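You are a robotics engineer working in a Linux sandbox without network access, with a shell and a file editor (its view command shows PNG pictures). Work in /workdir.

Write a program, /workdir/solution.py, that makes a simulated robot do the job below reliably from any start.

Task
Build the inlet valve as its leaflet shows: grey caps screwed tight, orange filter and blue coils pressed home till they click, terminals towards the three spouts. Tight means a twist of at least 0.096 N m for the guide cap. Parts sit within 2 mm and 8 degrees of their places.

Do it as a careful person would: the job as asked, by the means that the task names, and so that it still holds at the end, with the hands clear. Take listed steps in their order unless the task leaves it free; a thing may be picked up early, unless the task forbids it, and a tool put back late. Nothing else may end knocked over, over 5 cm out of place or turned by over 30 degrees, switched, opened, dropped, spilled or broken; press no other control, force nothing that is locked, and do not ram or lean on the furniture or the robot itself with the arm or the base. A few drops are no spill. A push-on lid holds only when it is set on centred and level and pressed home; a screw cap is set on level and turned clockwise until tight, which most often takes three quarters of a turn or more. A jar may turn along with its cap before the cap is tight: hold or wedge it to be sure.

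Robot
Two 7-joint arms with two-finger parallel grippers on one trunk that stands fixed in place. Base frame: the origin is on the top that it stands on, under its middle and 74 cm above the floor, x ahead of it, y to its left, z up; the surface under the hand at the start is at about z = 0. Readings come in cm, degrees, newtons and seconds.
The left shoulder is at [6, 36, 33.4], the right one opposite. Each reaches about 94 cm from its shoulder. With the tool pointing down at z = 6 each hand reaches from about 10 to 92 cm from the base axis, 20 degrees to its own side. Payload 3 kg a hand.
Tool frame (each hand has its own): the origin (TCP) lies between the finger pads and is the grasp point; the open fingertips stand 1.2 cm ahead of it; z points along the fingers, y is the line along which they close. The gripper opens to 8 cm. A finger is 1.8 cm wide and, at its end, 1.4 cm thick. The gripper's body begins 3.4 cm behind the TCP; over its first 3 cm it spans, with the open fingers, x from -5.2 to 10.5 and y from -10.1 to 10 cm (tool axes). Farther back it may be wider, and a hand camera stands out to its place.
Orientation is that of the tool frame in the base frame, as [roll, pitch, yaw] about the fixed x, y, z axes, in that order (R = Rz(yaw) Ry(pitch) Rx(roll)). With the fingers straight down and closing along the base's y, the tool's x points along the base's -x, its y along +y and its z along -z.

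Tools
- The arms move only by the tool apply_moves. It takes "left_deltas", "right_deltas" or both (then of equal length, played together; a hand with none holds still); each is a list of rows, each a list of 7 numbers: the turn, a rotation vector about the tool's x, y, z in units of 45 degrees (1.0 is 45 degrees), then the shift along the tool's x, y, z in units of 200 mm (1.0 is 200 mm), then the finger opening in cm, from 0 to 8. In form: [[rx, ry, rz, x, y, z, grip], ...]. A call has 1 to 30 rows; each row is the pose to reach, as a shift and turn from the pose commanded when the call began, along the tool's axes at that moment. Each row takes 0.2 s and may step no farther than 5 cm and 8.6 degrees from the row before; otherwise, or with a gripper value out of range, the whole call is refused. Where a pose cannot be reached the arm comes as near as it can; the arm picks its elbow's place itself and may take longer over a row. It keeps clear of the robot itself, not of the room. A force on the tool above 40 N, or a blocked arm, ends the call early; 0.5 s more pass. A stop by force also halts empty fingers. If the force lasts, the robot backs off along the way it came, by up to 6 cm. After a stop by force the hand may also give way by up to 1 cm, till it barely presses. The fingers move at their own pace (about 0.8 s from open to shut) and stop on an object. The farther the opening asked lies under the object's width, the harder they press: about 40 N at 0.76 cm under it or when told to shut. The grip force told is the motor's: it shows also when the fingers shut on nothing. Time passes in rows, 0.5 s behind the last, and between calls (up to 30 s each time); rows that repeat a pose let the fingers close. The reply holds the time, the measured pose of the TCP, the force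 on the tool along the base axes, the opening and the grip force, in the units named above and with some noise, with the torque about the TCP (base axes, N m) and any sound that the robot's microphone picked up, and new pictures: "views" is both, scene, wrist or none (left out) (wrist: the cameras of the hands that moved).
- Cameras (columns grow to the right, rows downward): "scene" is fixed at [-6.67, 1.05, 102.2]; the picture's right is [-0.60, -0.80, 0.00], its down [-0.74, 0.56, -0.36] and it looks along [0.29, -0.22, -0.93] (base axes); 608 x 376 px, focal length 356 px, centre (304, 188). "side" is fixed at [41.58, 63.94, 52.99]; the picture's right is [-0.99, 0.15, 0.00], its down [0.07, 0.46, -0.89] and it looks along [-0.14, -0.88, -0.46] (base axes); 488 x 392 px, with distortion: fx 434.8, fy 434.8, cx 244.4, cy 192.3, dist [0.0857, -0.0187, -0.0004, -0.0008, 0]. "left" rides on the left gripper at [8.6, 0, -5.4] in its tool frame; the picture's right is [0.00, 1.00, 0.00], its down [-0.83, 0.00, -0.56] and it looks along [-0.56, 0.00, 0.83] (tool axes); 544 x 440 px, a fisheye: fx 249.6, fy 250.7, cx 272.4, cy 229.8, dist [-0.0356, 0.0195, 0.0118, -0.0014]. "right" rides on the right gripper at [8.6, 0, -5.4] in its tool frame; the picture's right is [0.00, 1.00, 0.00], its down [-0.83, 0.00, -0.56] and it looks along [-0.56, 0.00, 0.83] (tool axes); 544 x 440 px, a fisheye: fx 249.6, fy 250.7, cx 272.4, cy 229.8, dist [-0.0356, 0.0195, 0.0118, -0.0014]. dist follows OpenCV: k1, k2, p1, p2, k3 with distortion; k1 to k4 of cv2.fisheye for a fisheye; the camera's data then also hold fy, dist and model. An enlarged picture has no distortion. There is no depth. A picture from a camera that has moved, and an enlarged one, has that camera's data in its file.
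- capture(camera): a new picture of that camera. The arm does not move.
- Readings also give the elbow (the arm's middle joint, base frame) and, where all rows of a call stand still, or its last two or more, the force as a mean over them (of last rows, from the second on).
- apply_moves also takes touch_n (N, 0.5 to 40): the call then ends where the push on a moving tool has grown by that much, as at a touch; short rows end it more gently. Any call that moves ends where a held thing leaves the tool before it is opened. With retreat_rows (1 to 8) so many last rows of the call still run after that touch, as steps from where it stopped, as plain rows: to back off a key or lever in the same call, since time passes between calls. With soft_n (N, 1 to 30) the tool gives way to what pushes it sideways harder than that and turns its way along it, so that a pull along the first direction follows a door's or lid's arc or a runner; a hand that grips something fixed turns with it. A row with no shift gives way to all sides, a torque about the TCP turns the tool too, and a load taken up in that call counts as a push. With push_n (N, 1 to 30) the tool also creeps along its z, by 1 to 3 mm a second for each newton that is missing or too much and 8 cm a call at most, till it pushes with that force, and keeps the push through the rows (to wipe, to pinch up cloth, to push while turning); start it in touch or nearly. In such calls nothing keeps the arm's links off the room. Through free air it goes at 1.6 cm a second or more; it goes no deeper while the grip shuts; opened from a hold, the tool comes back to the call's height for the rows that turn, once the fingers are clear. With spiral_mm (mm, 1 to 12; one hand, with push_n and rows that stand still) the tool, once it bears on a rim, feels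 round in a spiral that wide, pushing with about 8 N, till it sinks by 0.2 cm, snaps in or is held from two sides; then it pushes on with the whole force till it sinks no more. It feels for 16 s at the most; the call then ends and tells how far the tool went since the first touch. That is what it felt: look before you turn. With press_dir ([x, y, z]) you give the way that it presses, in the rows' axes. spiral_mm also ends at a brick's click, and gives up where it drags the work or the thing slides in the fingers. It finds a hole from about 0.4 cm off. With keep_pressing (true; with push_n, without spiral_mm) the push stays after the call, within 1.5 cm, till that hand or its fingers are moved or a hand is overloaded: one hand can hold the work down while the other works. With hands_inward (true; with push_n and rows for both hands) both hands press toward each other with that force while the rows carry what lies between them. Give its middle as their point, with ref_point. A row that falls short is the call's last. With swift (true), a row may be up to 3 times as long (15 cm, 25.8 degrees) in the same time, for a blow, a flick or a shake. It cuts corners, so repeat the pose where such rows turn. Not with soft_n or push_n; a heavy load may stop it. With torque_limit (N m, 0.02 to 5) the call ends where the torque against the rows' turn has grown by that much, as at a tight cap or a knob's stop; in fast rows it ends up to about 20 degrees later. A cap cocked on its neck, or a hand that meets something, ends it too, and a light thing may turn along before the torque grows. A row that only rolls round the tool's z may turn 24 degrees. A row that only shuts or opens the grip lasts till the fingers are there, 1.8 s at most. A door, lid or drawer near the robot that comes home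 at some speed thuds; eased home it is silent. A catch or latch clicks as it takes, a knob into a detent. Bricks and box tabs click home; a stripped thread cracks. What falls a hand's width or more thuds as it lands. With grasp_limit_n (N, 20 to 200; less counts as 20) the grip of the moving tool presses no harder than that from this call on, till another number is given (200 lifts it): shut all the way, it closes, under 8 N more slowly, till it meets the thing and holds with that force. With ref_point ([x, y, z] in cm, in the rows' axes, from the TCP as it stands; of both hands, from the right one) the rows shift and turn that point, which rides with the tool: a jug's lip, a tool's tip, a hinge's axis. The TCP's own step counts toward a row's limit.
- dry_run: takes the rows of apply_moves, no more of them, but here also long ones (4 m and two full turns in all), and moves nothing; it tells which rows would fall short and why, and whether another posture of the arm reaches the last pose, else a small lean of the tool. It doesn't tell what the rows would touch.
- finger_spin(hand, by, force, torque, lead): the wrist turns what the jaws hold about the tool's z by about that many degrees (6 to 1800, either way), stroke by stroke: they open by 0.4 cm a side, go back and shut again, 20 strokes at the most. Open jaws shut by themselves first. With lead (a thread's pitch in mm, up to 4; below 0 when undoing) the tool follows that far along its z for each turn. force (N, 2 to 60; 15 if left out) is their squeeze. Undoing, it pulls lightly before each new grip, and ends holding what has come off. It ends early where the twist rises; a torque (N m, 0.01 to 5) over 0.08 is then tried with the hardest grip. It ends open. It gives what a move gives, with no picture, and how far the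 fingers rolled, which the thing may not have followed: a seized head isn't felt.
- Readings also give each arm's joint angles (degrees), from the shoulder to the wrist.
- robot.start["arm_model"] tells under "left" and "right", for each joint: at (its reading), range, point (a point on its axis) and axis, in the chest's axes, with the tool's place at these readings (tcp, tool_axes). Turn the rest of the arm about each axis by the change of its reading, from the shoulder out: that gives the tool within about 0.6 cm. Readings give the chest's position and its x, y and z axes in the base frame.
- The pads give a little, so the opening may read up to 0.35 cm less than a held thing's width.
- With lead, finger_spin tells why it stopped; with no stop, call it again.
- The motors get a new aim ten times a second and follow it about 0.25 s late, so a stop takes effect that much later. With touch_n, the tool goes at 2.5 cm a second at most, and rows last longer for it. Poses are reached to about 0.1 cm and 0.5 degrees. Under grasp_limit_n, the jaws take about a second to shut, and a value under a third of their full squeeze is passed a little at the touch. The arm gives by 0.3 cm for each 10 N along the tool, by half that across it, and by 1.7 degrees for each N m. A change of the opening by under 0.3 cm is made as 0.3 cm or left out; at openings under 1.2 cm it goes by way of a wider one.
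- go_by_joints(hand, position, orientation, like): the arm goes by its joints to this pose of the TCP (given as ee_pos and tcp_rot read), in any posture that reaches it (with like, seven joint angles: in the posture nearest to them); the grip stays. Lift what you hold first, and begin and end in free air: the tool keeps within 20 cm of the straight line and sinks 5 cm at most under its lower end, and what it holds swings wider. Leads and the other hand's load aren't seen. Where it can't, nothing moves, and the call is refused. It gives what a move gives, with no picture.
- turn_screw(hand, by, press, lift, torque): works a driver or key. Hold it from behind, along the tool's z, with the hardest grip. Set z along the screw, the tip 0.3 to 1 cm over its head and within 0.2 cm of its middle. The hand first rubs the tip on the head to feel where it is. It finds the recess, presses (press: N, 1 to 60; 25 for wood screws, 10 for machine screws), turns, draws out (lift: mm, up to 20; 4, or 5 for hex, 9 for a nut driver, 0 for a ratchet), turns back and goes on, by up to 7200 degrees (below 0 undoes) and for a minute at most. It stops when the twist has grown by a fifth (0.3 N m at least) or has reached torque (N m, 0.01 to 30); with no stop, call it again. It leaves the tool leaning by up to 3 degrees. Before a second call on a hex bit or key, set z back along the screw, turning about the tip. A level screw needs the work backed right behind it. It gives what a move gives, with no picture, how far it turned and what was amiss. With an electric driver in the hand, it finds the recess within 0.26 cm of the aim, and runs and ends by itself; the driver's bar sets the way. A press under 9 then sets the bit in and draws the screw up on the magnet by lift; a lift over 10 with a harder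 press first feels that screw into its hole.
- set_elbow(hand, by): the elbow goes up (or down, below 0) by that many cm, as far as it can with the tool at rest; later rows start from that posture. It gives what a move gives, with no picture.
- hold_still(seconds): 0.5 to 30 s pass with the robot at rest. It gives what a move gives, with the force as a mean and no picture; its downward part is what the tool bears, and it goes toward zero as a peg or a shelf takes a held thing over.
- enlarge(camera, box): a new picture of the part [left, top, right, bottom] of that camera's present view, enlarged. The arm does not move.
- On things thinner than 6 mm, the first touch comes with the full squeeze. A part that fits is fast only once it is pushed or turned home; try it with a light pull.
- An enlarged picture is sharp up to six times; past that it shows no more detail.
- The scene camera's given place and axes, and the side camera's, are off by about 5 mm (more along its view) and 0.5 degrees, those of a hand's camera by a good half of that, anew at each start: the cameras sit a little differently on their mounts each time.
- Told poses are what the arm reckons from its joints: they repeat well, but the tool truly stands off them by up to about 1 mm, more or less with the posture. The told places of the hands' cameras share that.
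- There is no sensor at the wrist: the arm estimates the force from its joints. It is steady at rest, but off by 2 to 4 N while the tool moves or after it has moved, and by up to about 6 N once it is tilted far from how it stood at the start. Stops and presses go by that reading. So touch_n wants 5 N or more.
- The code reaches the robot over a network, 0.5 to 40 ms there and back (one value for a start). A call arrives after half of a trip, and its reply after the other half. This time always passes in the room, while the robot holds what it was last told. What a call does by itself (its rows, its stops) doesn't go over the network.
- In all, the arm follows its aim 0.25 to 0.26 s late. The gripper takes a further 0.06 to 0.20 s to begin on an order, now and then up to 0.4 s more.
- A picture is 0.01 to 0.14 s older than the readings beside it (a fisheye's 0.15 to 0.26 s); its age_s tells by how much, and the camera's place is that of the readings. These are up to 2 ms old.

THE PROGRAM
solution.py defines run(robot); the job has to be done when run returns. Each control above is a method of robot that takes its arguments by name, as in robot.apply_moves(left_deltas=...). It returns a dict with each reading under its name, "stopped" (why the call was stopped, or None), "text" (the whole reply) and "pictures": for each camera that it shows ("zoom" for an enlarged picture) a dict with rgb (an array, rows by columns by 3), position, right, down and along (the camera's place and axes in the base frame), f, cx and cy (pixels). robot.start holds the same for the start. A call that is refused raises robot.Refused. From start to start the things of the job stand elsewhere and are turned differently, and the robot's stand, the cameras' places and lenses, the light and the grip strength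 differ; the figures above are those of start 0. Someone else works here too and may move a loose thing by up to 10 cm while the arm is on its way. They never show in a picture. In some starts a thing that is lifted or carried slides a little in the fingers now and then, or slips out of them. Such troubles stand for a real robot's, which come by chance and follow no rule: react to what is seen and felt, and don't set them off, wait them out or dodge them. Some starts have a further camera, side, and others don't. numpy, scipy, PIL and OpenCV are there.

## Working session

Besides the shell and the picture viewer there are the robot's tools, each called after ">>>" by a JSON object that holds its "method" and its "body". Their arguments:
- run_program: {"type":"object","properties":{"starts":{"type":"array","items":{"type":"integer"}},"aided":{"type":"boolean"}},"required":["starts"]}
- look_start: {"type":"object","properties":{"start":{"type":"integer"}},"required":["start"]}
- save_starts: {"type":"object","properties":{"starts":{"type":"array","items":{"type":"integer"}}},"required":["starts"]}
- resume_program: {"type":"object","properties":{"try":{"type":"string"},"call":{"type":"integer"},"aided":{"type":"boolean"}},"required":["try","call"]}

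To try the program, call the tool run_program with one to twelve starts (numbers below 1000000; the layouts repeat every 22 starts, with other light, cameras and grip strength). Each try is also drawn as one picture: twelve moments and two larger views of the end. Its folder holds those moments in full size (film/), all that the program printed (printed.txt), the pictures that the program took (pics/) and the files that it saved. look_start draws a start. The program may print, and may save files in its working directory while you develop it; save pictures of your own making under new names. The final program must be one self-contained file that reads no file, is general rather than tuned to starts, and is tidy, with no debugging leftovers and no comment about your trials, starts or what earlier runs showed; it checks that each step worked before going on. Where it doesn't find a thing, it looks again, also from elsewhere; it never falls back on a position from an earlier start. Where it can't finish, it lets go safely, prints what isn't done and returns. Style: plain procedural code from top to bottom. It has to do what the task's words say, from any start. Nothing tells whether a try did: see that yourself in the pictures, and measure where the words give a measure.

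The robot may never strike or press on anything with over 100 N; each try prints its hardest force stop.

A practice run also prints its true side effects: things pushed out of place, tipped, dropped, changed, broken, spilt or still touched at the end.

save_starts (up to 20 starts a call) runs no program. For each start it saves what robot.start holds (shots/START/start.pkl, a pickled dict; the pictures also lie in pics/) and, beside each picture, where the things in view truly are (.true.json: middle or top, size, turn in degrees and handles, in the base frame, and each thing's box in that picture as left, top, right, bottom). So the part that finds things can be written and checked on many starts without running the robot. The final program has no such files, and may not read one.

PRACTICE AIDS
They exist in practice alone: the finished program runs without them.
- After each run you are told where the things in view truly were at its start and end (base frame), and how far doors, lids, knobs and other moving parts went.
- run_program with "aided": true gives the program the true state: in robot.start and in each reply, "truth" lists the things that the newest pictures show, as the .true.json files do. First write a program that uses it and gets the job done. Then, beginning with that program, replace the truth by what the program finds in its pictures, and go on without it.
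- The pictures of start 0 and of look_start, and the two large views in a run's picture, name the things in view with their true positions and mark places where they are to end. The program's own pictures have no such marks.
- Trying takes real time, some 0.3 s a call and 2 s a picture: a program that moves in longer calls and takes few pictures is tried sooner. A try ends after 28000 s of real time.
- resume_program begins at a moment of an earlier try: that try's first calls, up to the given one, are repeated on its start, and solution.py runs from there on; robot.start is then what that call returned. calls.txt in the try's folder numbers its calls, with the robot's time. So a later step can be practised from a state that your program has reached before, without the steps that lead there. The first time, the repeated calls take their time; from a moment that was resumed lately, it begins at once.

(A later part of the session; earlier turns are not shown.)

```bash
cd /workdir && sed -n 335,346p runs/042_start24/log.txt | cut -c1-230; echo ...; sed -n 425,445p runs/042_start24/log.txt | cut -c1-260; echo; echo == 36; sed -n 680,735p runs/042_start36/log.txt | cut -c1-240
```

```text
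STEP #306
TAKE cap left at [33.62 -7.92  1.31] hold 0 0 ((0, 0), (0, 0), False) lean 30 fits False cost 6.1 open 2.8 way 2 h14 #306 real 1447
  #307 505s ap l n1  [ 30.84 -28.65  14.01] q[ 34  47  43  91 -38  56  60] F[0.7, 1.6, -1.2] op 2.77 0.0
  #308 508s go l dq 1  [ 35.4  -13.67  14.56] q[  8  51  55  97 -16  77 -49] F[1.7, 0.7, 0.5] op 2.77 0.1
  #309 510s go l dq 0  [34.84 -7.87 13.98] q[ -15   55   70  116  -30   65 -107] F[1.7, -0.1, 0.2] op 2.77 0.1
 fit[94] look_at cap share 0.06 at [33.58 -7.67  1.31] tilt 110.5 moved [-0.04  0.25  0.  ] [0.   0.   1.37] TRUE [28.8, -7.4, 1.3] tilt 111 yaw 0.0
 search look_at cap 0.39 [31.92 -8.42  1.67] off 1.77 tilt 95
!! a cap is not where it was thought to be
STEP #312
  #313 515s ap l n1  [34.84 -7.89 13.98] q[ -15   55   70  116  -30   65 -107] F[1.7, -0.1, 0.2] op 8.0 0.1
  #314 519s go l dq 0  [ 32.97 -14.01  32.72] q[ 7 24 53 99 10 84 58] F[3.3, 0.1, -0.6] op 8.0 0.0
CAND[0] cap 3 0.82[28.7 -7.6] 0.80[28.7 -7.5] 0.48[45.4  0.6] [[28.8, -7.4, 1.3]]
...
  #395 692s ap l n11  [ 30.98 -23.5    6.96] q[ 63  38   4 105  -3  37  84] F[-0.2, 0.1, 0.9] op 1.88 0.1
  #396 693s ap l n3 {'touch_n': 15} [ 31.02 -23.41   9.01] q[ 63  36   4 105  -3  39  84] F[0.8, 0.0, 1.7] op 1.88 0.0
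  #397 694s ap l n2  [ 31.02 -23.44  13.95] q[ 63  30   4 106  -3  44  84] F[0.6, 0.8, 0.1] op 1.88 0.1
STEP #397
TAKE cap left at [28.73 -7.46  1.34] hold 0 15 ((0, 0), (0, 0), False) lean 30 fits False cost 9.5 open 3.4 way 2 h14 #397 real 1866
  #398 701s ap l n1  [ 31.04 -23.46  13.93] q[ 63  30   4 106  -3  44  84] F[0.6, 0.7, 0.1] op 3.38 0.1
  #399 705s go l dq 1  [ 28.82 -28.01  35.84] q[ 24  25  46  96  18  58 -40] F[2.9, 1.1, -0.1] op 3.38 0.1
  #400 707s go l dq 1  [29.97 -7.46 14.03] q[-19  50  73 128 -27  53 -98] F[3.8, 0.4, 0.4] op 3.38 0.0
 fit[103] look_at cap share 0.76 at [28.67 -7.51  1.34] tilt 110.5 moved [-0.06 -0.05  0.  ] [ 0.    0.01 -0.53] TRUE [28.8, -7.4, 1.3] tilt 111 yaw 0.0
  #403 710s ap l n1  [29.98 -7.46 14.02] q[-19  50  73 128 -26  53 -97] F[3.1, 0.4, -0.1] op 3.38 0.0
  #404 710s ap l n1  [29.89 -7.55 14.01] q[-18  50  72 128 -27  53 -97] F[2.4, 0.5, 0.7] op 3.38 0.0
  #405 715s ap l n10 {'touch_n': 8} [29.88 -7.47  4.67] q[ -9  57  59 126 -33  45 -98] F[2.4, 1.0, 1.7] op 3.38 0.0
  #406 716s ap l n3 {'touch_n': 8} [29.91 -7.5   3.49] q[ -9  58  58 125 -34  44 -98] F[2.2, -0.3, 0.6] op 3.38 0.0 stopped in row 3 (left hand): TOUCH
!! the left hand was stopped in row 3 (left hand): the force on the tool changed by as much as was asked; the commanded pose now lies on the row's line, as far along as the tool got
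  #408 721s ap l n9 {'touch_n': 15} [29.91 -7.52 12.09] q[-17  51  70 128 -28  51 -98] F[2.9, 0.9, -0.6] op 3.38 0.1
STEP #408
TAKE cap right at [ 36.74 -47.6    1.31] hold 0 0 ((0, 0), (0, 0), False) lean 10 fits False cost 11.0 open 2.8 way 2 h14 #408 real 1925
  #409 732s ap r n1  [ 48.99 -36.02  65.66] q[  0 -25   0 100   0  90   0] F[-0.9, -0.3, 1.9] op 2.79 0.0
  #410 734s go l dq 1  [47.02 -5.79 25.02] q[  1  26  51 105 -22  72 -68] F[0.4, 0.5, 0.9] op 3.38 0.1
  #411 735s go l dq 1  [49.71 -5.68 40.73] q[ 10  13  42  94 -20  81 -53] F[0.1, 0.6, 0.1] op 3.38 0.0
  #412 736s go l dq 3  [48.62 -5.17 49.79] q[ 10   7  42  89 -20  86 -45] F[-0.5, 0.8, 0.5] op 3.38 0.1

== 36
STEP #617
TAKE cap right at [46.19  3.68  1.31] hold 0 -30 ((0, 0), (0, 0), False) lean 20 fits False cost 17.4 open 4.1 way 2 h14 #617 real 2707
  #618 1107s ap r n1  [48.44  4.01 14.03] q[ -91  -31  134  119   32   44 -143] F[2.0, -0.3, 0.5] op 4.07 0.0
  #619 1108s go r dq 1  [47.29  3.76 13.99] q[ -95  -37  129  111   49   68 -153] F[0.3, 0.3, 2.5] op 4.07 0.0
 fit[133] look_at cap share 0.73 at [46.31  3.72  1.31] tilt 110.5 moved [0.13 0.04 0.  ] [ 0.   -0.   -1.65] TRUE [46.5, 3.8, 1.3] tilt 111 yaw -40.0
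 search look_at cap 0.79 [46.32  3.74  1.31] off 0.15 tilt 110
 fit[134] look_at cap share 0.73 at [46.36  3.71  1.37] tilt 110.4 moved [ 0.04 -0.03  0.06] [-0.03 -0.14 -0.52] TRUE [46.5, 3.8, 1.3] tilt 111 yaw -40.0
  #622 1111s ap r n1  [47.29  3.75 14.01] q[ -95  -37  129  111   49   68 -153] F[0.6, -0.8, 2.2] op 4.07 0.0
  #623 1112s ap r n1  [47.42  3.76 14.03] q[ -95  -37  129  111   50   68 -151] F[0.8, 1.3, 2.1] op 4.07 0.0
  #624 1116s ap r n10 {'touch_n': 8} [47.43  3.82  4.64] q[-100  -48  136  108   58   62 -157] F[0.3, 2.3, 1.9] op 4.07 0.1
  #625 1117s ap r n3 {'touch_n': 8} [47.47  3.8   4.03] q[-100  -48  136  108   59   62 -157] F[0.5, 0.7, 4.3] op 4.07 0.1 stopped in row 2 (right hand): TOUCH
!! the right hand was stopped in row 2 (right hand): the force on the tool changed by as much as was asked; the commanded pose now lies on the row's line, as far along as the tool got
  #627 1122s ap r n8 {'touch_n': 15} [47.4   3.76 11.98] q[ -95  -40  129  110   52   67 -153] F[0.2, 1.0, 1.2] op 4.07 0.0
STEP #627
TAKE cap right at [46.36  3.71  1.31] hold 0 -30 ((0, 0), (0, 0), False) lean 20 fits False cost 17.2 open 4.1 way 2 h14 #627 real 2734
  #628 1124s ap r n1  [47.41  3.76 11.96] q[ -95  -40  129  110   52   67 -153] F[0.2, 0.9, 1.3] op 4.07 0.0
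  #629 1125s go r dq 0  [47.44  3.77 13.93] q[ -94  -38  128  111   51   68 -152] F[0.3, -0.7, 0.2] op 4.07 0.1
 fit[135] look_at cap share 0.71 at [46.3   3.73  1.31] tilt 110.5 moved [-0.07  0.02  0.  ] [ 0.   -0.   -0.28] TRUE [46.5, 3.8, 1.3] tilt 111 yaw -40.0
 search look_at cap 0.79 [46.26  3.75  1.31] off 0.11 tilt 110
 fit[136] look_at cap share 0.74 at [46.35  3.72  1.37] tilt 110.5 moved [ 0.09 -0.03  0.06] [-0.07 -0.04 -0.7 ] TRUE [46.5, 3.8, 1.3] tilt 111 yaw -40.0
  #632 1127s ap r n1  [47.47  3.79 14.04] q[ -94  -38  127  110   51   68 -152] F[0.2, -0.7, 0.4] op 4.07 0.1
  #633 1128s ap r n1  [47.44  3.79 13.93] q[ -94  -38  128  110   51   68 -152] F[0.1, 0.2, 1.6] op 4.07 0.0
  #634 1132s ap r n10 {'touch_n': 8} [47.36  3.79  4.66] q[ -99  -48  134  109   60   63 -157] F[0.4, 0.3, 2.8] op 4.07 0.1
  #635 1134s ap r n3 {'touch_n': 8} [47.43  3.8   4.07] q[ -99  -49  135  108   60   63 -158] F[1.3, 1.0, 2.0] op 4.07 0.7 stopped in row 2 (right hand): TOUCH
!! the right hand was stopped in row 2 (right hand): the force on the tool changed by as much as was asked; the commanded pose now lies on the row's line, as far along as the tool got
  #637 1139s ap r n8 {'touch_n': 15} [47.36  3.77 12.03] q[ -94  -40  128  111   54   67 -153] F[1.3, -0.3, 2.9] op 4.07 0.1
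STEP #637
TAKE cap right at [46.35  3.72  1.31] hold 0 -30 ((0, 0), (0, 0), False) lean 20 fits False cost 17.2 open 4.1 way 2 h14 #637 real 2760
  #638 1140s ap r n1  [47.37  3.77 12.02] q[ -94  -40  128  111   54   68 -153] F[1.3, -0.3, 2.9] op 4.07 0.1
  #639 1141s go r dq 1  [47.41  3.79 13.97] q[ -93  -39  126  111   52   69 -152] F[1.6, 0.5, 1.1] op 4.07 0.1
 fit[137] look_at cap share 0.73 at [46.33  3.74  1.31] tilt 110.5 moved [-0.02  0.02  0.  ] [-0.    0.   -0.21] TRUE [46.5, 3.8, 1.3] tilt 111 yaw -40.0
 search look_at cap 0.80 [46.35  3.72  1.31] off 0.00 tilt 110
 fit[138] look_at cap share 0.73 at [46.36  3.73  1.35] tilt 110.6 moved [0.01 0.01 0.04] [-0.11  0.12 -0.83] TRUE [46.5, 3.8, 1.3] tilt 111 yaw -40.0
  #642 1144s ap r n1  [47.42  3.8  13.98] q[ -93  -39  126  111   52   69 -152] F[2.1, 0.5, 1.3] op 4.07 0.0
  #643 1148s ap r n10 {'touch_n': 8} [47.47  3.74  4.65] q[ -98  -49  134  108   60   64 -158] F[1.0, 0.2, 4.8] op 4.07 0.0
  #644 1150s ap r n3 {'touch_n': 8} [47.44  3.7   3.82] q[ -98  -50  134  108   61   63 -158] F[0.6, 1.9, 2.0] op 4.07 0.0 stopped in row 3 (right hand): TOUCH
!! the right hand was stopped in row 3 (right hand): the force on the tool changed by as much as was asked; the commanded pose now lies on the row's line, as far along as the tool got
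  #646 1155s ap r n9 {'touch_n': 15} [47.36  3.73 12.01] q[ -93  -41  127  110   54   68 -153] F[2.1, 1.3, 3.0] op 4.07 0.1
STEP #646
TAKE cap right at [46.33  3.74  1.31] hold 2 0 ((0, 0), (0, 0), False) lean -0 fits False cost 26.9 open 3.7 way 2 h14 #646 real 2785
  #647 1158s ap r n1  [47.36  3.74 12.01] q[ -93  -41  127  110   54   68 -153] F[2.2, 1.1, 3.0] op 3.77 0.1
  #648 1159s go r dq 0  [47.33  3.76 19.06] q[ -88  -35  121  110   48   73 -149] F[1.3, 0.5, 1.8] op 3.77 0.0
  #649 1161s go r dq 0  [45.25  3.58 13.99] q[-77 -35 121 123  42  46 -82] F[0.9, -1.0, 0.3] op 3.77 0.1
 fit[139] look_at cap share 0.61 at [45.99  4.03  1.31] tilt 110.5 moved [-0.34  0.29  0.  ] [ -0.    -0.   -14.81] TRUE [46.2, 4.2, 1.3] tilt 111 yaw 2.0
 search look_at cap 0.83 [46.09  4.13  1.31] off 0.45 tilt 110
 fit[140] look_at cap share 0.80 at [46.07  4.13  1.3 ] tilt 108.6 moved [-0.02 -0.   -0.01] [-0.08 -1.87  2.28] TRUE [46.2, 4.2, 1.3] tilt 111 yaw 2.0
!! a cap is not where it was thought to be
STEP #652
  #653 1166s ap l n1  [48.96 35.93 65.75] q[  0 -25   0 100   0  90   0] F[0.4, -2.5, 0.2] op 7.97 0.0
  #654 1170s go r dq 0  [ 48.93 -35.95  65.76] q[  0 -25   0 100   0  90   0] F[0.9, -1.3, 0.8] op 3.77 0.0
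  #655 1172s go l dq 3  [38.03  9.91 32.76] q[-11  -6  41 123  19  93  24] F[0.6, 1.5, 0.0] op 7.97 0.0
CAND[0] cap 2 0.86[46.   4.2] 0.39[53.8 -5. ] [[46.2, 4.2, 1.3]]
  #659 1175s ap l n1  [38.04  9.92 32.76] q[-11  -6  41 123  19  93  23] F[0.3, 1.3, 0.1] op 7.97 0.0
  #660 1178s go l dq 1  [43.43  2.18 14.03] q[ 39  11   3 137  -1  32  88] F[1.1, 0.5, -0.9] op 7.97 0.0
  #663 1180s ap l n4  [51.14  9.94 14.02] q[ 31  13  -1 133   0  34  75] F[-1.0, -0.3, 0.3] op 7.97 0.0
EXAM[1] cap n7 share 0.60 at [46.15  4.13  1.32] tilt 111 True TRUE [46.2, 4.2, 1.3] tilt 111 yaw 2.0 6s
```

```bash
cd /workdir && cat src/b_motion.py
```

```text
# ---------------------------------------------------------------- clearance

MAP_CORNER = np.array([-15.0, -100.0, 0.0])
MAP_CELLS = (106, 150, 45)  # of 1 cm each
TALLEST = 28  # what is taken to stand wherever the bench top has not been seen
HOVER = 14.0  # the height of the TCP between two steps
HOVERS = (HOVER, 12.0)  # the lower one is for where the wrist can't bend enough
SWING_MARGINS = np.array([1, 5.2, 0, 2.1, 0, 0, 2.1, 0])  # by how much a swing needs wider gaps than a glide


def free_space(points, daring=0):
    """How far points are from the walls and from the foreign things on the bench.

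    The map makes things larger than they are; daring is how much of that margin is used up.
    """
    cells = np.moveaxis(points - MAP_CORNER, -1, 0)
    mapped = ndimage.map_coordinates(bench["distance"], cells, order=1, mode="nearest") + daring
    return np.minimum(mapped, np.minimum(points[..., 1] - bench["side wall"], bench["far wall"] - points[..., 0]))


def balls_at(hand, joints):
    """The centres of an arm's balls for each posture; the left arm is the right one's mirror image."""
    axes, origins = link_frames("right", joints)
    return (origins[:, BALL_LINK] + np.einsum("nkij,kj->nki", axes[:, BALL_LINK], BALLS[:, 1:4])) * (1, MIRROR[hand], 1)


def arm_gaps(hand, joints, other_joints):
    """For each posture: the arm's gaps to itself, to the other arm, to the camera pole, to the stand, to the
    room and to the postures that were refused, then the hand's gaps to the stand and to the room."""
    centres, radii = balls_at(hand, joints), BALLS[:, 4]
    first, second = BALL_PAIRS
    own = norm(centres[:, first] - centres[:, second], axis=-1) - radii[first] - radii[second] - 1
    partner = cdist(centres.reshape(-1, 3), balls_at(other(hand), other_joints)[0]) - radii - 0.8
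    pole = CAMERA_POLE[1] - CAMERA_POLE[0]
    along = np.clip(dot(centres - CAMERA_POLE[0], pole) / dot(pole, pole), 0, 1)
    pole = norm(centres - CAMERA_POLE[0] - along[..., None] * pole, axis=-1) - 5.5
    drums = [drum(RADII[thing["kind"]], 0, top_of(thing), PLAIN, 0, *middle(thing)[:2]) for thing in things]
    room, stand = np.minimum(free_space(centres) - 1.0 * ~OF_HAND, centres[..., 2]), np.full(pole.shape, 30.0)
    low = (centres[..., 2] < 24) & (BALL_LINK >= 2)
    near = distances(np.vstack([SHAPES["stand"]] + drums), centres[low])
    stand[low] = (near[:, :len(STAND_MARGINS)] - STAND_MARGINS).min(-1) + 0.9
    room[low] = np.minimum(room[low], near[:, len(STAND_MARGINS):].min(-1, initial=np.inf))
    unlike = np.abs((np.atleast_2d(joints)[:, None] - np.reshape(refused[hand], (-1, 7))) / (4, 4, 4, 4, 4, 4, 20))
    arm = (BALL_LINK >= 2) & ~OF_HAND
    gaps = [own, partner.min(-1).reshape(pole.shape) - radii, pole - radii, (stand - radii)[:, arm], (room - radii)[:, arm],
            unlike.max(-1) - 2, (stand - radii)[:, OF_HAND], (room - radii)[:, OF_HAND]]
    return np.column_stack([gap.min(1, initial=30) for gap in gaps])


def top_of(thing):
    return (HULLS[thing["kind"]] @ thing["pose"][2, :3]).max() + thing["pose"][2, 3]


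@lru_cache(maxsize=None)
def hand_model(opening):
    """The gripper's solids, its body with a margin, and points on their edges."""
    solids = hand_solids(opening)
    solids[6:, 2:4] += 0.25
    solids[6:, 6:8] += (-0.25, 0.25)
    return solids, np.vstack([edges_of(solids[:6], 0.6)[:, :3], corners_of(solids), edges_of(solids[6:], 1.2)[:, :3]])


def gap_between(solids, points, frame, thing):
    """How near a body, given by solids and points in its own frame, comes to a thing; 2 cm at the most."""
    kind = thing["kind"]
    change = inv(thing["pose"]) @ frame
    local = carry(change, points)
    near = local[(np.abs(local - MIDDLES[kind]) < HALVES[kind] + 2).all(1)]
    back = carry(inv(change), HULLS[kind])
    back = back[((back > points.min(0) - 2) & (back < points.max(0) + 2)).all(1)]
    return min(distances(SHAPES[kind], near).min(initial=2), distances(solids, back).min(initial=2))


def stand_gap(points):
    return (distances(SHAPES["stand"], points) - STAND_MARGINS).min()


def hand_gap(frame, opening, obstacles, daring=0):
    """How near the gripper comes to the room and to these things on its way down to a pose."""
    solids, points = hand_model(round(opening, 1))
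    placed = carry(frame, points)
    if placed[:, 2].min() < 0.1:
        return -1.0
    gap = min(free_space(placed, daring * np.where(points[:, 2] > -1.5, 0.35, 1)).min() - 0.3, 2 * stand_gap(placed))
    for thing in obstacles:
        if gap > 0 and norm(middle(thing) - frame[:3, 3]) < RADII[thing["kind"]] + 15:
            gap = min([gap] + [gap_between(solids, points, raised(frame, up), thing) for up in (0, 1)])
    return gap


# ---------------------------------------------------------------- planning the arm's way

def steps_between(start, goal, shift, degrees):
    """Poses along the straight way, each within a shift and a turn of the one before."""
    move, spin = goal[:3, 3] - start[:3, 3], spin_of(inv(start) @ goal)
    count = int(max(1, np.ceil(norm(move) / shift), np.ceil(norm(spin) / degrees)))
    return [pose(move * k / count) @ start @ turn(spin, k / count) for k in range(1, count + 1)]


def glided(hand, joints, start, goal):
    """Where postures end after a glide from one pose to another, and which of them get there."""
    good = np.ones(len(joints), bool)
    for frame in steps_between(start, goal, 8, 25):
        joints, short = follow(hand, joints, frame)
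        good &= (short < 0.05) & (leeway(joints) > 1.5)
    return joints, good


def reach(hand, way):
    """The cost and the posture in which to begin a pass along straight lines through these poses.

    The hand's own room at poses down among the things is left to a closer check.
    """
    joints = postures(hand, way[0])
    joints = joints[leeway(joints) > 3]
    passed = [joints[::1 + len(joints) // 30]]
    for start, goal in zip(way, way[1:]):
        joints, good = glided(hand, passed[-1], start, goal)
        passed = [joints[good] for joints in passed + [joints]]
    if not len(passed[0]):
        return np.inf, None
    passed = np.array(passed)
    gaps = np.array([arm_gaps(hand, joints, PARKED) for joints in passed])
    gaps[[False] + [frame[2, 3] < 8.5 for frame in way[1:]], :, -2:] = 30
    swing_gaps = gaps[0] - SWING_MARGINS
    agility = np.linalg.svd(jacobians(hand, *link_frames(hand, passed.reshape(-1, 7))), compute_uv=False)[:, -1]
    cost = (np.abs(passed[0] - joints_of(hand)).max(1) / 120 + 4 * (swing_gaps.min(1) < 0.6)
            + np.maximum(0, 5 - np.minimum(gaps.min(0), swing_gaps)[:, :-2].min(1)) ** 2 / 5
            + np.maximum(0, 15 - leeway(passed).min(0)) ** 2 / 60
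            + np.maximum(0, 7 - agility.reshape(len(passed), -1).min(0)) ** 2 / 5)
    cost[gaps.min((0, 2)) < 0.6] = np.inf
    return cost.min(), passed[0, cost.argmin()]


def change_cost(hand):
    """The cost of having to park the other arm first."""
    return 1.5 if np.abs(joints_of(other(hand)) - PARKED).max() > 8 else 0.0


def repeat_cost(act):
    """The cost of an act for being like those that did not work."""
    return 4 * sum((np.abs(act["goal"] - goal) < (0.3, 0.3, 0.3, 1.5)).all() for goal in unfinished) if "goal" in act else 0


def cheapest(acts, *checks):
    """The act that costs about the least. Each check adds its cost, and is made only where it may matter."""
    queue = sorted((act["cost"] + change_cost(act["hand"]) + repeat_cost(act), 0, number * 0.618 % 1, number)
                   for number, act in enumerate(acts))
    best, worth_trying = None, np.inf
    while queue and queue[0][0] < worth_trying:
        cost, passed, order, number = heapq.heappop(queue)
        more = checks[passed](acts[number])
        acts[number]["cost"] += more
        worth_trying -= 0.05 if passed else 0
        if passed + 1 < len(checks):
            heapq.heappush(queue, (cost + more - 0.5, passed + 1, order, number))
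        elif cost + more < np.inf and (best is None or cost + more < best[0]):
            best = cost + more, acts[number]
            worth_trying = min(worth_trying, cost + more - 0.5)


def add_way(act, ways):
    """Gives an act the best of these ways, each with its cost, and the posture to begin it in."""
    least, ends = np.inf, postures(act["hand"], ways[0][1][-1])
    if len(ends) and (arm_gaps(act["hand"], ends, PARKED)[:, :-2].min(1) > 0.3).any():
        for cost, way in sorted(ways, key=lambda choice: choice[0]):
            more, posture = reach(act["hand"], way) if cost + 2 < least else (np.inf, None)
            if cost + more < least:
                least = cost + more
                act.update(way=way, posture=posture)
    return least


def add_descent(act):
    """Plans the way down to a goal on the bench; near a shoulder the hand may have to glide in from outside."""
    goal = act["goal"]
    outward = min(((goal[:3, 3] - shoulder) * (1, 1, 0) for shoulder in SHOULDER.values()), key=norm)
    ways = [((HOVER - height) / 3, [raised(goal, height - goal[2, 3]), goal]) for height in (*HOVERS, 9)]
    if norm(outward) < 30:
        ways += [(cost + 1.5, [pose(9 * unit(outward)) @ way[0], *way]) for cost, way in ways]
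        ways += [(4, [pose(far * unit(outward) + 2 * Z) @ raised(goal, 5), raised(goal, 5), goal]) for far in (3, 6)]
        ways += [(4, [raised(goal, 4.5), goal])]
    if norm(outward) < 24:
        opening = act.get("opening", 4)
        if "part" in act and goal[2, 2] > -0.9 and all(hand_gap(goal @ pose(-far * Z), opening, things) > 0.1 for far in (1.5, 3, 5)):
            ways += [(4, [goal @ pose(-far * Z), goal]) for far in (7, 10)]
        points = hand_model(round(opening, 1))[1]
        ways = [(cost, way) for cost, way in ways if all(
            stand_gap(carry(frame, points)) > 0.05 for leg in zip(way, way[1:]) for frame in steps_between(*leg, 2, 30))]
    return add_way(act, ways) if ways else np.inf


def add_sighting(act):
    """Plans the way down to a goal on the valve, by a pose from which the camera sees the target steeply."""
    goal, ways = act["goal"], []
    for height in HOVERS:
        over = raised(goal, height - goal[2, 3])
        sight = act["target"] - carry(over, CAMERA)
        for slant in np.radians([6, 18, 31]):
            ray = goal[:3, :3] @ (-np.sin(slant), 0, np.cos(slant))
            way = [pose(sight - ray * sight[2] / ray[2]) @ over, over, goal] + act.get("after", [])
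            ways.append((2 * slant + (HOVER - height) / 4, way))
    return add_way(act, ways)


def joint_line(start, goal):
    return np.linspace(start, goal, int(np.abs(goal - start).max() / 3) + 2)


def route(hand, goal, margin):
    """Postures through which the arm can swing from where it is to the goal posture, or None."""
    ends, resting_arm = np.array([joints_of(hand), goal]), joints_of(other(hand))
    end_gaps = arm_gaps(hand, ends, resting_arm)

    def clear(joints):
        away = np.abs(joints[:, None] - ends).max(-1)
        wanted = np.minimum(margin + SWING_MARGINS, (end_gaps - 0.3 + 0.05 * away[..., None]).min(1))
        return (arm_gaps(hand, joints, resting_arm) >= wanted).all(1) & ((leeway(joints) > 3) | (away.min(1) < 9))

    if clear(joint_line(*ends)).all():
        return [goal]
    stops = [PARKED[None], (PARKED + ends) / 2]
    for joints in ends[:, None]:
        for _ in range(5):
            joints = follow(hand, joints, raised(tool_at(hand, joints), 7))[0]
            stops.append(joints)
    stops = np.vstack(stops)
    chance = np.random.default_rng()
    for scatter in (20, 45):
        share = chance.random((200, 1))
        mixed = share * chance.choice(stops, 200) + (1 - share) * chance.choice(stops, 200)
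        stops = np.vstack([stops, np.clip(mixed + chance.normal(0, scatter, mixed.shape), *(LIMITS + (8, -8)).T)])
    stops = np.vstack([ends, stops[clear(stops)]])
    cost = np.abs(stops[:, None] - stops).max(-1) + norm(stops[:, None] - stops, axis=-1) / 2 + 30
    checked = set()
    for _ in range(1500):
        towards = dijkstra(cost, indices=1, return_predecessors=True)[1]
        if towards[0] < 0:
            break
        path = [0]
        while path[-1] != 1:
            path.append(towards[path[-1]])
        for leg in zip(path, path[1:]):
            if leg not in checked and not clear(joint_line(*stops[list(leg)])).all():
                cost[leg] = cost[leg[::-1]] = 0
                break
            checked.add(leg)
        else:
            return [*stops[path[1:-1]], goal]
    return None


def short_legs(hand, start, goal):
    """Splits a swing into legs on which the tool neither strays far from the straight line nor sinks.

    High up the robot may end a leg in a posture of its own choice, so that the legs are kept very short there.
    """
    places = link_frames(hand, joint_line(start, goal))[1][:, 6]
    stray = norm(places - np.linspace(places[0], places[-1], len(places)), axis=1).max()
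    sure = places[-1, 2] < 42 or np.abs(goal - start)[:6].max() < 11 or goal is PARKED
    if sure and stray < 15 and places[:, 2].min() > min(places[0, 2], places[-1, 2]) - 3:
        return [goal]
    half = (start + goal) / 2
    return short_legs(hand, start, half) + short_legs(hand, half, goal)


# ---------------------------------------------------------------- moving

def command(name, **arguments):
    try:
        reply = getattr(robot, name)(**arguments)
    except robot.Refused as refusal:
        raise Trouble(f"{name} was refused: {refusal}")
    now.update(reply, settled=name in ("hold_still", "capture", "enlarge"))
    heard.extend(line for line in reply["text"].splitlines() if line.startswith("heard"))
    return reply


def rows_for(hand, frames):
    changes = [inv(tool(hand)) @ frame for frame in frames]
    return {hand + "_deltas": [[*map(float, spin_of(change) / 45), *map(float, change[:3, 3] / 20), float(asked[hand])]
                               for change in changes]}


def glide(hand, goal, pace=3.0, **options):
    """Takes the tool straight to a pose, pace cm a row."""
    pace = max(pace, norm(goal[:3, 3] - tool(hand)[:3, 3]) / 29)
    reply = command("apply_moves", **rows_for(hand, steps_between(tool(hand), goal, pace, 8)), **options)
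    if not reply["stopped"] and norm(goal[:3, 3] - tool(hand)[:3, 3]) > 0.8:
        refused[hand].extend([joints_of(hand), follow(hand, joints_of(hand)[None], goal)[0][0]])
        raise Trouble(f"the {hand} hand does not get to where it should")
    return reply


def move(hand, goal, **options):
    """A glide that is to meet nothing."""
    if glide(hand, goal, **options)["stopped"]:
        raise Trouble(f"the {hand} hand was {now['stopped']}")


def lower(hand, goal):
    """A glide down among the things, which ends at a light touch."""
    move(hand, goal, pace=1.0, touch_n=8)


def stand(hand, rows, **options):
    """Rows that keep the pose, for the fingers or for a push."""
    return command("apply_moves", **rows_for(hand, [tool(hand)] * rows), **options)


def set_opening(hand, opening, **options):
    asked[hand] = opening
    return stand(hand, 1, **options)


def rise(hand, height):
    if tool(hand)[2, 3] < height - 0.5:
        move(hand, raised(tool(hand), height - tool(hand)[2, 3]))


def go_by_joints(hand, joints):
    frame = tool_at(hand, joints)
    angles = Rotation.from_matrix(frame[:3, :3]).as_euler("xyz", degrees=True)
    return command("go_by_joints", hand=hand, position=frame[:3, 3].tolist(), orientation=angles.tolist(),
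                   like=joints.tolist())


def swing_leg(hand, start, stop):
    """Goes from one posture to the next, by halves or by a glide if need be; tells whether it kept to the plan."""
    try:
        stopped = go_by_joints(hand, stop)["stopped"]
    except Trouble:
        if np.abs(stop - start).max() > 15:
            return swing_leg(hand, start, (start + stop) / 2) and swing_leg(hand, (start + stop) / 2, stop)
        refused[hand].append(stop)
        stopped = glide(hand, tool_at(hand, stop))["stopped"]
    if stopped:
        refused[hand].append(joints_of(hand))
        go_by_joints(hand, start)
        raise Trouble(f"the {hand} arm was {stopped}")
    return norm(balls_at(hand, stop) - balls_at(hand, joints_of(hand)), axis=-1).max() < 8


def swing(hand, goal):
    """Takes the arm to a posture by its joints."""
    for _ in range(4):
        if np.abs(joints_of(hand) - goal).max() < 1:
            return
        stops = route(hand, goal, 2.5) or route(hand, goal, 1.2) or route(hand, goal, 0.5)
        if stops is None:
            break
        stops = [end for leg in zip([joints_of(hand)] + stops, stops) for end in short_legs(hand, *leg)]
        if all(swing_leg(hand, *leg) for leg in zip([joints_of(hand)] + stops, stops)):
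            return
    if goal is not PARKED:
        refused[hand].append(goal)
    raise Trouble(f"the {hand} arm finds no way to the posture planned")


def travel(hand, goal):
    """Parks the other arm and takes this one to a posture."""
    if change_cost(hand):
        swing(other(hand), PARKED)
    swing(hand, goal)
```

```bash
cd /workdir && cat src/f_plan.py
```

```text
# ---------------------------------------------------------------- where the parts belong

# For each kind, in the leaflet's order: the height of its foot when it is home, how far above that it begins
# to enter and how far above it it comes to rest, the push in N that snaps it in, and how it may be turned.
ANY_YAW = range(0, 360, 15)
FITS = {"filter": dict(foot=3.1, entry=1.4, rest=0.7, push=20, yaws=(90, 270)),
        "diaphragm": dict(foot=3.15, entry=0.45, rest=0, push=0, yaws=ANY_YAW),
        "plunger": dict(foot=3.6, entry=0.85, rest=0, push=0, yaws=ANY_YAW),
        "cap": dict(foot=2.9, entry=2.7, rest=0.3, push=0, yaws=ANY_YAW),
        "coil": dict(foot=4.7, entry=2.85, rest=0.5, push=30, yaws=(180,))}
PLACES = [("filter", INLET, 0.0)] + [(kind, 0.0, y) for kind in list(FITS)[1:] for y in sorted(SEATS, key=abs)]


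def home_of(place, yaw=None):
    kind, x, y = place
    yaw = FITS[kind]["yaws"][0] if yaw is None else yaw
    return all_of("valve")[0]["pose"] @ pose((x, y, FITS[kind]["foot"])) @ turn(Z, yaw)


def part_at(place):
    return next((thing for thing in things if thing.get("place") == place), None)


def loose(kind):
    return [thing for thing in all_of(kind) if "place" not in thing]


def next_place():
    return next((place for place in PLACES if not part_at(place)), None)


def when_due(kind, planner, *arguments):
    """Makes a plan with the valve as it will stand when the turn of a kind of part has come."""
    count, due = len(things), list(FITS)[:list(FITS).index(kind) + 1]
    if kind != next_place()[0]:
        things.extend([dict(kind=place[0], pose=home_of(place)) for place in PLACES if place[0] in due and not part_at(place)])
    plan = planner(*arguments)
    del things[count:]
    return plan


# ---------------------------------------------------------------- choosing how to take a part and where to put it

# A hold: its place on the part, the line along which the fingers close (None for any), the width between
# them, how far it lies ahead of the TCP, how far it extends to the sides, how far askew the fingers may
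# come, and a handicap. With a handicap under 1 the part can be fitted. The cap's last hold pinches the
# edge of its skirt as it lies; the coil's last one is on the ends of its terminals.
HOLDS = {"filter": [((0, 0, 2.45), Y, 0.4, 0.5, 0.5, 45, 0), ((0, 0, 2.45), X, 1.5, 0.5, 0, 0, 0.9),
                    ((0, 0, 1.4), None, 2.4, 0.5, 0, 0, 1)],
         "diaphragm": [((0, 0, 1.0), None, 1.2, 0.9, 0, 0, 0), ((0, 0, 0.15), None, 2.4, 0.6, 0, 0, 2)],
         "plunger": [((0, 0, 2.1), None, 0.7, 0.5, 0.5, 45, 0)],
         "cap": [((0, 0, 3.25), None, 1.15, 0.5, 0.8, 45, 0), ((0, 0, 0.6), None, 3.58, 0.6, 0.3, 0, 2),
                 ((-1.5, 0, 0.6), Z, 1.2, 0.9, 0.5, 30, 2)],
         "coil": [((0, 0, 1.9), Y, 3.24, 0.6, 0.8, 45, 0), ((0.25, 0, 2.2), X, 3.3, 0.97, 0.8, 15, 3),
                  ((0.7, 0, 1.8), X, 4.2, 0.5, 0.6, 45, 5)]}
STEADY_TILT = {"filter": 22, "diaphragm": 54, "plunger": 8, "cap": 47, "coil": 25}  # from which it rights itself
LYING_TILT = {"filter": 79, "diaphragm": 121, "plunger": 90, "cap": 110.5, "coil": 90}
LYING_COST = 10  # of a part that has to be taken once more to stand it up
PICK_LEANS = (0, 10, -10, 20, -20, 30, -30, -40, -50)
STRETCHED = list(product((0, 10, 15, 20, 25, 30, 35, -20, -30, -40, -45, -50, -55),
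                         ((0, 0), (1, 0), (-1, 0), (0, 10), (0, -10), (0, 20), (0, -20))))
EDGES = [(1, 0.65), (1, 0.3), (1, 0), (0.5, 0), (0, 0)]
FALLEN = list(product((*PICK_LEANS, 35), ((0, 0), (0, 0.65), (0, -0.65)), [(0, 0)], (False, True)))
FLAT = ("filter", "coil")
PUT_LEANS = range(-65, 40, 5)
STROKE = 90  # by how much the wrist turns a cap at a time
DRAG = 3  # how far a part is drawn out of a corner
RELEASE = 0.6  # by how much the fingers open to let go
fitting_costs = {}  # for each place and hold, what it costs the building hand to get there


def lowest_point(frame, opening):
    return (hand_model(round(opening, 1))[1] @ frame[2, :3]).min() + frame[2, 3]


def turn_onto(first, second):
    """The least turn that takes one direction to another."""
    return turn(unit(np.cross(first, second)), angle_between(first, second))


def line_of(part, hold, yaw):
    """The line across a hold along which fingers close that have their camera about towards yaw."""
    across, axes, wanted = HOLDS[part["kind"]][hold][1], part["pose"][:3, :3], pointing_down(yaw)[:3, 1]
    if across is None and abs(axes[2, 2]) > 0.9:
        return wanted
    line = unit(np.cross(axes[:, 2], Z)) if across is None else axes @ across
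    return line if dot(line, wanted) > 0 else -line


def grasp_of(part, hold, yaw, skew=0, lean=0, edge=(0, 0), side=(0, 0), shallow=False):
    """How the fingers would close on one of a part's holds, clear of the bench; None if they can't.

    Fingers that come askew or rolled turn the part into line as they close. With an edge they take the hold
    near its end and with the edge of the pads. With a side they open wide and draw it in, or come rolled.
    A shallow grasp is with their very tips.
    """
    spot, _, width, depth, extent, _, handicap = HOLDS[part["kind"]][hold]
    line = line_of(part, hold, yaw)
    ahead = unit(np.cross(Z, line))
    centre = pose(carry(part["pose"], spot) + edge[0] * extent * ahead * (part["kind"] in FLAT or tilt_of(part) > 45))
    goal = centre @ pointing_down(heading(ahead) + skew, lean) @ turn(X, side[1]) @ pose((edge[1], 0, -depth))
    span = width + angle_between(line, goal[:3, 1]) / 22
    aside = side[0] * (6.9 - span) / 2
    back = np.clip(np.inf if shallow else (0.2 - lowest_point(goal, span + 1)) / -goal[2, 2], 0, 1.1 - depth)
    if lowest_point(goal @ pose(-back * Z), span + 1) < 0.1 or abs(line[2]) > 0.75:
        return None
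    gripped = centre @ turn_onto(line, goal[:3, 1]) @ inv(centre) @ part["pose"]
    return dict(part=part, kind=part["kind"], hold=hold, manner=(yaw, skew, lean, edge, side, shallow), width=width,
                goal=goal @ pose((0, aside, -back)), inside=inv(goal @ pose(-back * Z)) @ gripped,
                askew=span, span=span + 2 * abs(aside), fits=handicap < 1 and lean == skew == 0 and tilt_of(part) <= 15,
                cost=handicap + abs(lean) / 20 + span - width + abs(skew) / 12 + norm(edge) * 2 + abs(aside)
                + abs(side[1]) / 8 + 2 * shallow)


def is_clear(grasp):
    return grasp is not None and hand_gap(grasp["goal"], grasp["span"] + 0.6, []) > 0.1


def bearings(part, step, more_skew=0):
    """The holds of a part, with the yaws and skews from which the fingers may come."""
    for hold, (_, across, _, _, _, most_skew, _) in enumerate(HOLDS[part["kind"]]):
        yaw, most = heading(np.cross(Z, line_of(part, hold, 0))), max(most_skew, more_skew)
        if across is None and abs(part["pose"][2, 2]) > 0.9:
            yield from product([hold], range(0, 360, step), [0])
        else:
            yield from product([hold], (yaw, yaw + 180), range(-most, most + 1, step))


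def grasps(part):
    """The plain ways to take a part."""
    fallen = tilt_of(part) > 15 and (part["kind"] != "cap" or part.get("propped"))
    manners = FALLEN if fallen else [(lean,) for lean in PICK_LEANS]
    return filter(is_clear, (grasp_of(part, *bearing, *manner) for bearing in bearings(part, 15) for manner in manners))


def stretched_grasps(part):
    """The ways to take a part that lies in a corner."""
    for bearing, (lean, side), shallow, sign in product(bearings(part, 5, 10), STRETCHED, (False, True), (1, -1)):
        options = (grasp_of(part, *bearing, lean, (sign * a, sign * b), side, shallow) for a, b in EDGES[:len(EDGES) + min(sign, 0)])
        yield from takewhile(is_clear, options)


@lru_cache(maxsize=None)
def skin_of(kind):
    """Points all over a part's surface, and the normals there, which fan out along its edges."""
    grid = MIDDLES[kind] + np.stack(np.meshgrid(*[np.arange(-half, half, 0.1) for half in HALVES[kind] + 0.4], indexing="ij"), -1)
    gaps = distances(SHAPES[kind], grid).min(-1)
    shell = (gaps > 0.15) & (gaps < 0.28)
    normals = unit(np.stack(np.gradient(gaps), -1)[shell])
    return grid[shell] - gaps[shell, None] * normals, normals


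def pinch(kind, inside):
    """Where the pads meet a part that lies so between them, and the angle of the wedge that it makes there."""
    points, normals = skin_of(kind)
    points = carry(inside, points)
    met = (np.abs(points[:, 0]) < 0.75) & (points[:, 2] < 1.13)
    if not met.any():
        return np.zeros((2, 3)), 180
    points, normals = points[met], normals[met] @ inside[:3, :3].T
    faces = [side * points[:, 1] > (side * points[:, 1]).max() - 0.03 for side in (1, -1)]
    squarest = [side * normals[face][(side * normals[face, 1]).argmax()] for side, face in zip((1, -1), faces)]
    return np.array([points[face].mean(0) for face in faces]), angle_between(*squarest)


def rough_grasps(part):
    """The ways to pinch a part just as it lies, wherever it sticks out."""
    top = pose((*middle(part)[:2], top_of(part))) @ turn(Z, heading(part["pose"][:3, 2]))
    depths = [deep for deep in (0.5, 0.8, 1.3, 2) if deep < top[2, 3]]
    for yaw, lean, ahead, deep in product(range(0, 360, 15), (0, 14, -14, 28, -28), (0, 0.7, -0.7, 1.3, -1.3, 1.8, -1.8), depths):
        goal = top @ pointing_down(yaw, lean) @ pose((ahead, 0, deep - 1.2))
        goal = raised(goal, max(0, 0.15 - lowest_point(goal, 1)))
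        ends, wedge = pinch(part["kind"], inv(goal) @ part["pose"])
        goal, width, slant = goal @ pose(ends.mean(0) * Y), np.ptp(ends[:, 1]), angle_between(ends[0] - ends[1], Y)
        for daring in (0, 3) if max(wedge, slant) < 35 else ():
            yield dict(part=part, kind=part["kind"], goal=goal, inside=inv(goal) @ part["pose"], width=width, askew=width,
                       span=width, daring=daring, cost=abs(lean) / 20 + abs(ahead) + slant / 8 + 3 * (ends[:, 2].max() + daring))


def add_bite(act):
    """The cost of a grasp that may squeeze the part out, or turn it away with the finger that meets it first."""
    ends, wedge = pinch(act["kind"], act["inside"])
    wedge = max(wedge, pinch(act["kind"], inv(act["goal"]) @ act["part"]["pose"])[1])
    lopsided = act["span"] > act["askew"] and abs(carry(act["inside"], MIDDLES[act["kind"]])[0]) > 0.75
    return np.inf if abs(np.ptp(ends[:, 1]) - act["width"]) > 0.15 or wedge > 32 or lopsided else (wedge / 20) ** 2


def add_room(act):
    """Chooses how wide to open for a grasp, and tells the cost of a tight way in."""
    kind, goal, others = act["kind"], act["goal"], [thing for thing in things if thing is not act["part"]]
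    gripped = dict(kind=kind, pose=goal @ act["inside"])
    if gap_between(*hand_model(round(act["width"] + 0.3, 1)), goal, gripped) < 0.05 or (act["span"] > act["width"] + 0.2 and any(
            gap_between(SHAPES[kind], HULLS[kind], gripped["pose"], thing) < 0 for thing in others)):
        return np.inf
    least = np.inf
    for slack in (0.8, 0.5, 0.3):
        opening = min(8.0, act["span"] + 2 * slack)
        gap = min(hand_gap(goal, opening, others, act.get("daring", 0)),
                  gap_between(*hand_model(round(opening, 1)), goal, act["part"]) + 0.05)
        cost = 8 * max(0, 0.6 - min(gap, slack)) if gap > 0.1 else np.inf
        if cost < least:
            least, act["opening"] = cost, opening
        if gap > slack - 0.3 or gap < -0.6:
            break
    return least


def plan_fitting(hand, grip, place, obstacles):
    """The act that takes a part, held so, to its place."""
    def add_gap(act):
        gap = hand_gap(act["goal"], grip["width"] + RELEASE, obstacles)
        return 2 * max(0, 0.5 - gap) if gap > 0.05 else np.inf

    homes = [home_of(place, yaw) for yaw in FITS[place[0]]["yaws"]]
    return cheapest([dict(cost=0, hand=hand, home=home, goal=home @ inv(grip["inside"]), target=home[:3, 3],
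                          after=[home @ turn(Z, -STROKE) @ inv(grip["inside"])] * (place[0] == "cap"))
                     for home in homes], add_gap, add_sighting)


def plan_direct(parts, place):
    """The best grasp of one of these parts with which the building hand can fit it at once."""
    def add_fitting(act):
        key = place, act["hold"], len(FITS[act["kind"]]["yaws"]) == 1 and act["inside"][0, 0] > 0
        if key not in fitting_costs:
            fitting = plan_fitting(act["hand"], act, place, all_of("valve"))
            fitting_costs[key] = fitting["cost"] / 2 if fitting else np.inf
        return fitting_costs[key]

    return cheapest([dict(grasp, hand=usable[0]) for part in parts for grasp in grasps(part) if grasp["fits"]],
                    add_fitting, add_room, add_descent)


def put_downs(grip):
    """The best ways to stand a part up that is held so, or else to lay it down: cost and tool pose."""
    kind, choices = grip["kind"], []
    for lean in PUT_LEANS:
        frame = resting(kind, pose(axes=(pointing_down(0, lean) @ grip["inside"])[:3, :3]), (0, 0))
        tilt, goal = angle_between(frame[:3, 2], Z), frame @ inv(grip["inside"])
        drop = max(0, 0.15 - lowest_point(goal, grip["width"]))
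        if tilt <= STEADY_TILT[kind] and not drop:
            choices.append((abs(lean) / 40 + tilt / 10, goal))
        elif tilt > STEADY_TILT[kind] and drop < 0.3:
            choices.append((abs(lean) / 40 + LYING_COST + abs(tilt - LYING_TILT[kind]) / 10 + 10 * drop, raised(goal, drop)))
    return sorted(choices, key=lambda choice: choice[0])[:4]


def plan_fetch(parts, standing=False, ways_to_take=grasps):
    """The best grasp, by either hand, with which to set one of these parts out anew, standing if that is asked."""
    def add_put_down(act):
        cost = min((cost for cost, _ in put_downs(act)), default=np.inf)
        return cost if cost < LYING_COST else np.inf if standing else cost + LYING_COST * act["part"].get("moves", 0)

    return cheapest([dict(grasp, hand=hand, fits=False, cost=grasp["cost"] + (hand != usable[0]))
                     for part in parts for grasp in ways_to_take(part) for hand in usable],
                    add_bite, add_put_down, add_room, add_descent)


def plan_drag(parts):
    """The act that sets the shut fingertips on top of one of these parts and draws it out of its corner."""
    acts = []
    for part, away in product(parts, range(0, 360, 30)):
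        kind, others = part["kind"], [thing for thing in things if thing is not part]
        hull, shift = carry(part["pose"], HULLS[kind]), DRAG * turn(Z, heading(part["pose"][:3, 2]) + away)[:3, 0]
        tops = hull[hull[:, 2] > top_of(part) - 0.1]
        if all(gap_between(SHAPES[kind], HULLS[kind], pose(share * shift + 0.4 * Z) @ part["pose"], thing) > 0
               for thing in others for share in (0.3, 0.6, 1)) and free_space(hull + shift, 1).min() > 0:
            top, rolling = tops[(tops @ shift).argmax()], (kind == "plunger") * abs(np.sin(np.radians(away)))
            room = min(hand_gap(pose(top + shift) @ pointing_down(yaw), 4, others) for yaw in (0, 90))
            for yaw, behind in product(range(0, 360, 15), (0.9, 0.4, 0)):
                goal = pose(top + (0.5 - behind) * unit(shift)) @ pointing_down(yaw) @ pose(-1.2 * Z)
                acts += [dict(cost=6 * rolling - 2 * min(room, 1) - 2 * behind + (hand != usable[0]), hand=hand, part=part,
                              others=others, goal=goal, shift=shift, opening=0.0) for hand in usable]

    def add_gap(act):
        gap = min(hand_gap(pose(share * act["shift"]) @ act["goal"], 0, act["others"], 1) for share in (0, 0.5, 1))
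        return 8 * max(0, 0.5 - gap) if gap > 0.1 else np.inf

    return cheapest(acts, add_gap, add_descent)


def free_spots():
    """Places on the bare bench, each with its cost, the roomiest near the valve first."""
    grid = map_grid(2)
    room = np.minimum(ndimage.distance_transform_edt(bench["bare"])[::2, ::2] + 4, free_space(grid + 4 * Z))
    for solids, frame in [(SHAPES["stand"], np.eye(4))] + [(SHAPES[thing["kind"]], thing["pose"]) for thing in things]:
        room = np.minimum(room, distances(solids, carry(inv(frame), grid + 0.5 * Z)).min(-1))
    cost = np.maximum(0, 10 - room) ** 2 / 10 + norm(grid - middle(all_of("valve")[0]), axis=-1) / 15
    cost[(room < 3.5) | ~ndimage.binary_erosion(bench["bare"], iterations=2)[::2, ::2]] = np.inf
    while np.isfinite(cost.min()):
        best = np.unravel_index(cost.argmin(), cost.shape)
        yield cost[best], tuple(grid[best])
        cost[norm(grid - grid[best], axis=-1) < 3] = np.inf


@lru_cache(maxsize=None)
def ease_at(hand, spot):
    """What it costs a hand to come straight down to a spot of the bench."""
    act = cheapest([dict(cost=0, hand=hand, goal=pose(spot + 2 * Z) @ pointing_down(yaw)) for yaw in range(0, 360, 90)],
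                   add_descent)
    return act["cost"] if act else np.inf


def settled(kind, frame):
    """The part as it will rest when it is let go in this pose and tips about its lowest point."""
    axis, hull = frame[:3, 2], carry(frame, HULLS[kind])
    pivot = pose(hull[hull[:, 2] < hull[:, 2].min() + 0.05].mean(0))
    attitude = turn_onto(axis, Z) @ pose(axes=frame[:3, :3])
    if angle_between(axis, Z) > STEADY_TILT[kind]:
        attitude = turn(Z, heading(axis)) @ turn(Y, LYING_TILT[kind])
    tipped = pivot @ turn_onto(axis, attitude[:3, 2]) @ inv(pivot) @ frame
    return dict(kind=kind, pose=resting(kind, attitude, carry(tipped, MIDDLES[kind])))


def plan_put_down():
    """The act that sets the held part down where it can be taken well for its next step."""
    hand, kind, known = held["hand"], held["kind"], {}
    place = next(place for place in PLACES if place[0] == kind and not part_at(place))

    def add_ease(act):
        return min(ease_at(usable[0], act["spot"]), 20) / 2 + min(ease_at(hand, act["spot"]), 12) / 2

    def add_gap(act):
        gap = hand_gap(act["goal"], min(8, held["width"] + 2), things)
        return 2 * max(0, 1.5 - gap) if gap > 0.1 else np.inf

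    def add_prospect(act):
        part = settled(kind, act["goal"] @ held["inside"])
        upright = tilt_of(part) < 1
        key = act["spot"], upright, not (upright and FITS[kind]["yaws"] is ANY_YAW) and act["yaw"]
        if key not in known:
            known[key] = when_due(kind, plan_direct, [part], place) if upright else when_due(kind, plan_fetch, [part], True)
        return known[key]["cost"] / 3 if known[key] else np.inf

    leans = put_downs(held)
    acts = [dict(cost=cost + more, hand=hand, goal=pose(spot) @ turn(Z, yaw) @ goal, spot=spot, yaw=yaw)
            for cost, spot in islice(free_spots(), 80) for more, goal in leans for yaw in range(0, 360, 30)]
    return cheapest(acts, add_ease, add_gap, add_descent, add_prospect) or cheapest(acts, add_gap, add_descent)


def choose_builder():
    """Puts first the hand that gets at all of the valve most easily."""
    def hardest(hand):
        acts = [cheapest([dict(cost=0, hand=hand, target=home_of(place)[:3, 3],
                               goal=pose(home_of(place)[:3, 3] + 2.5 * Z) @ pointing_down(yaw))
                          for yaw in range(0, 360, 90)], add_sighting) for place in PLACES[:4]]
        return max(act["cost"] if act else np.inf for act in acts)

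    costs = {hand: hardest(hand) for hand in usable}
    if not np.isfinite(list(costs.values())).any():
        raise Trouble("neither hand can work at the valve")
    usable.sort(key=costs.get)
```

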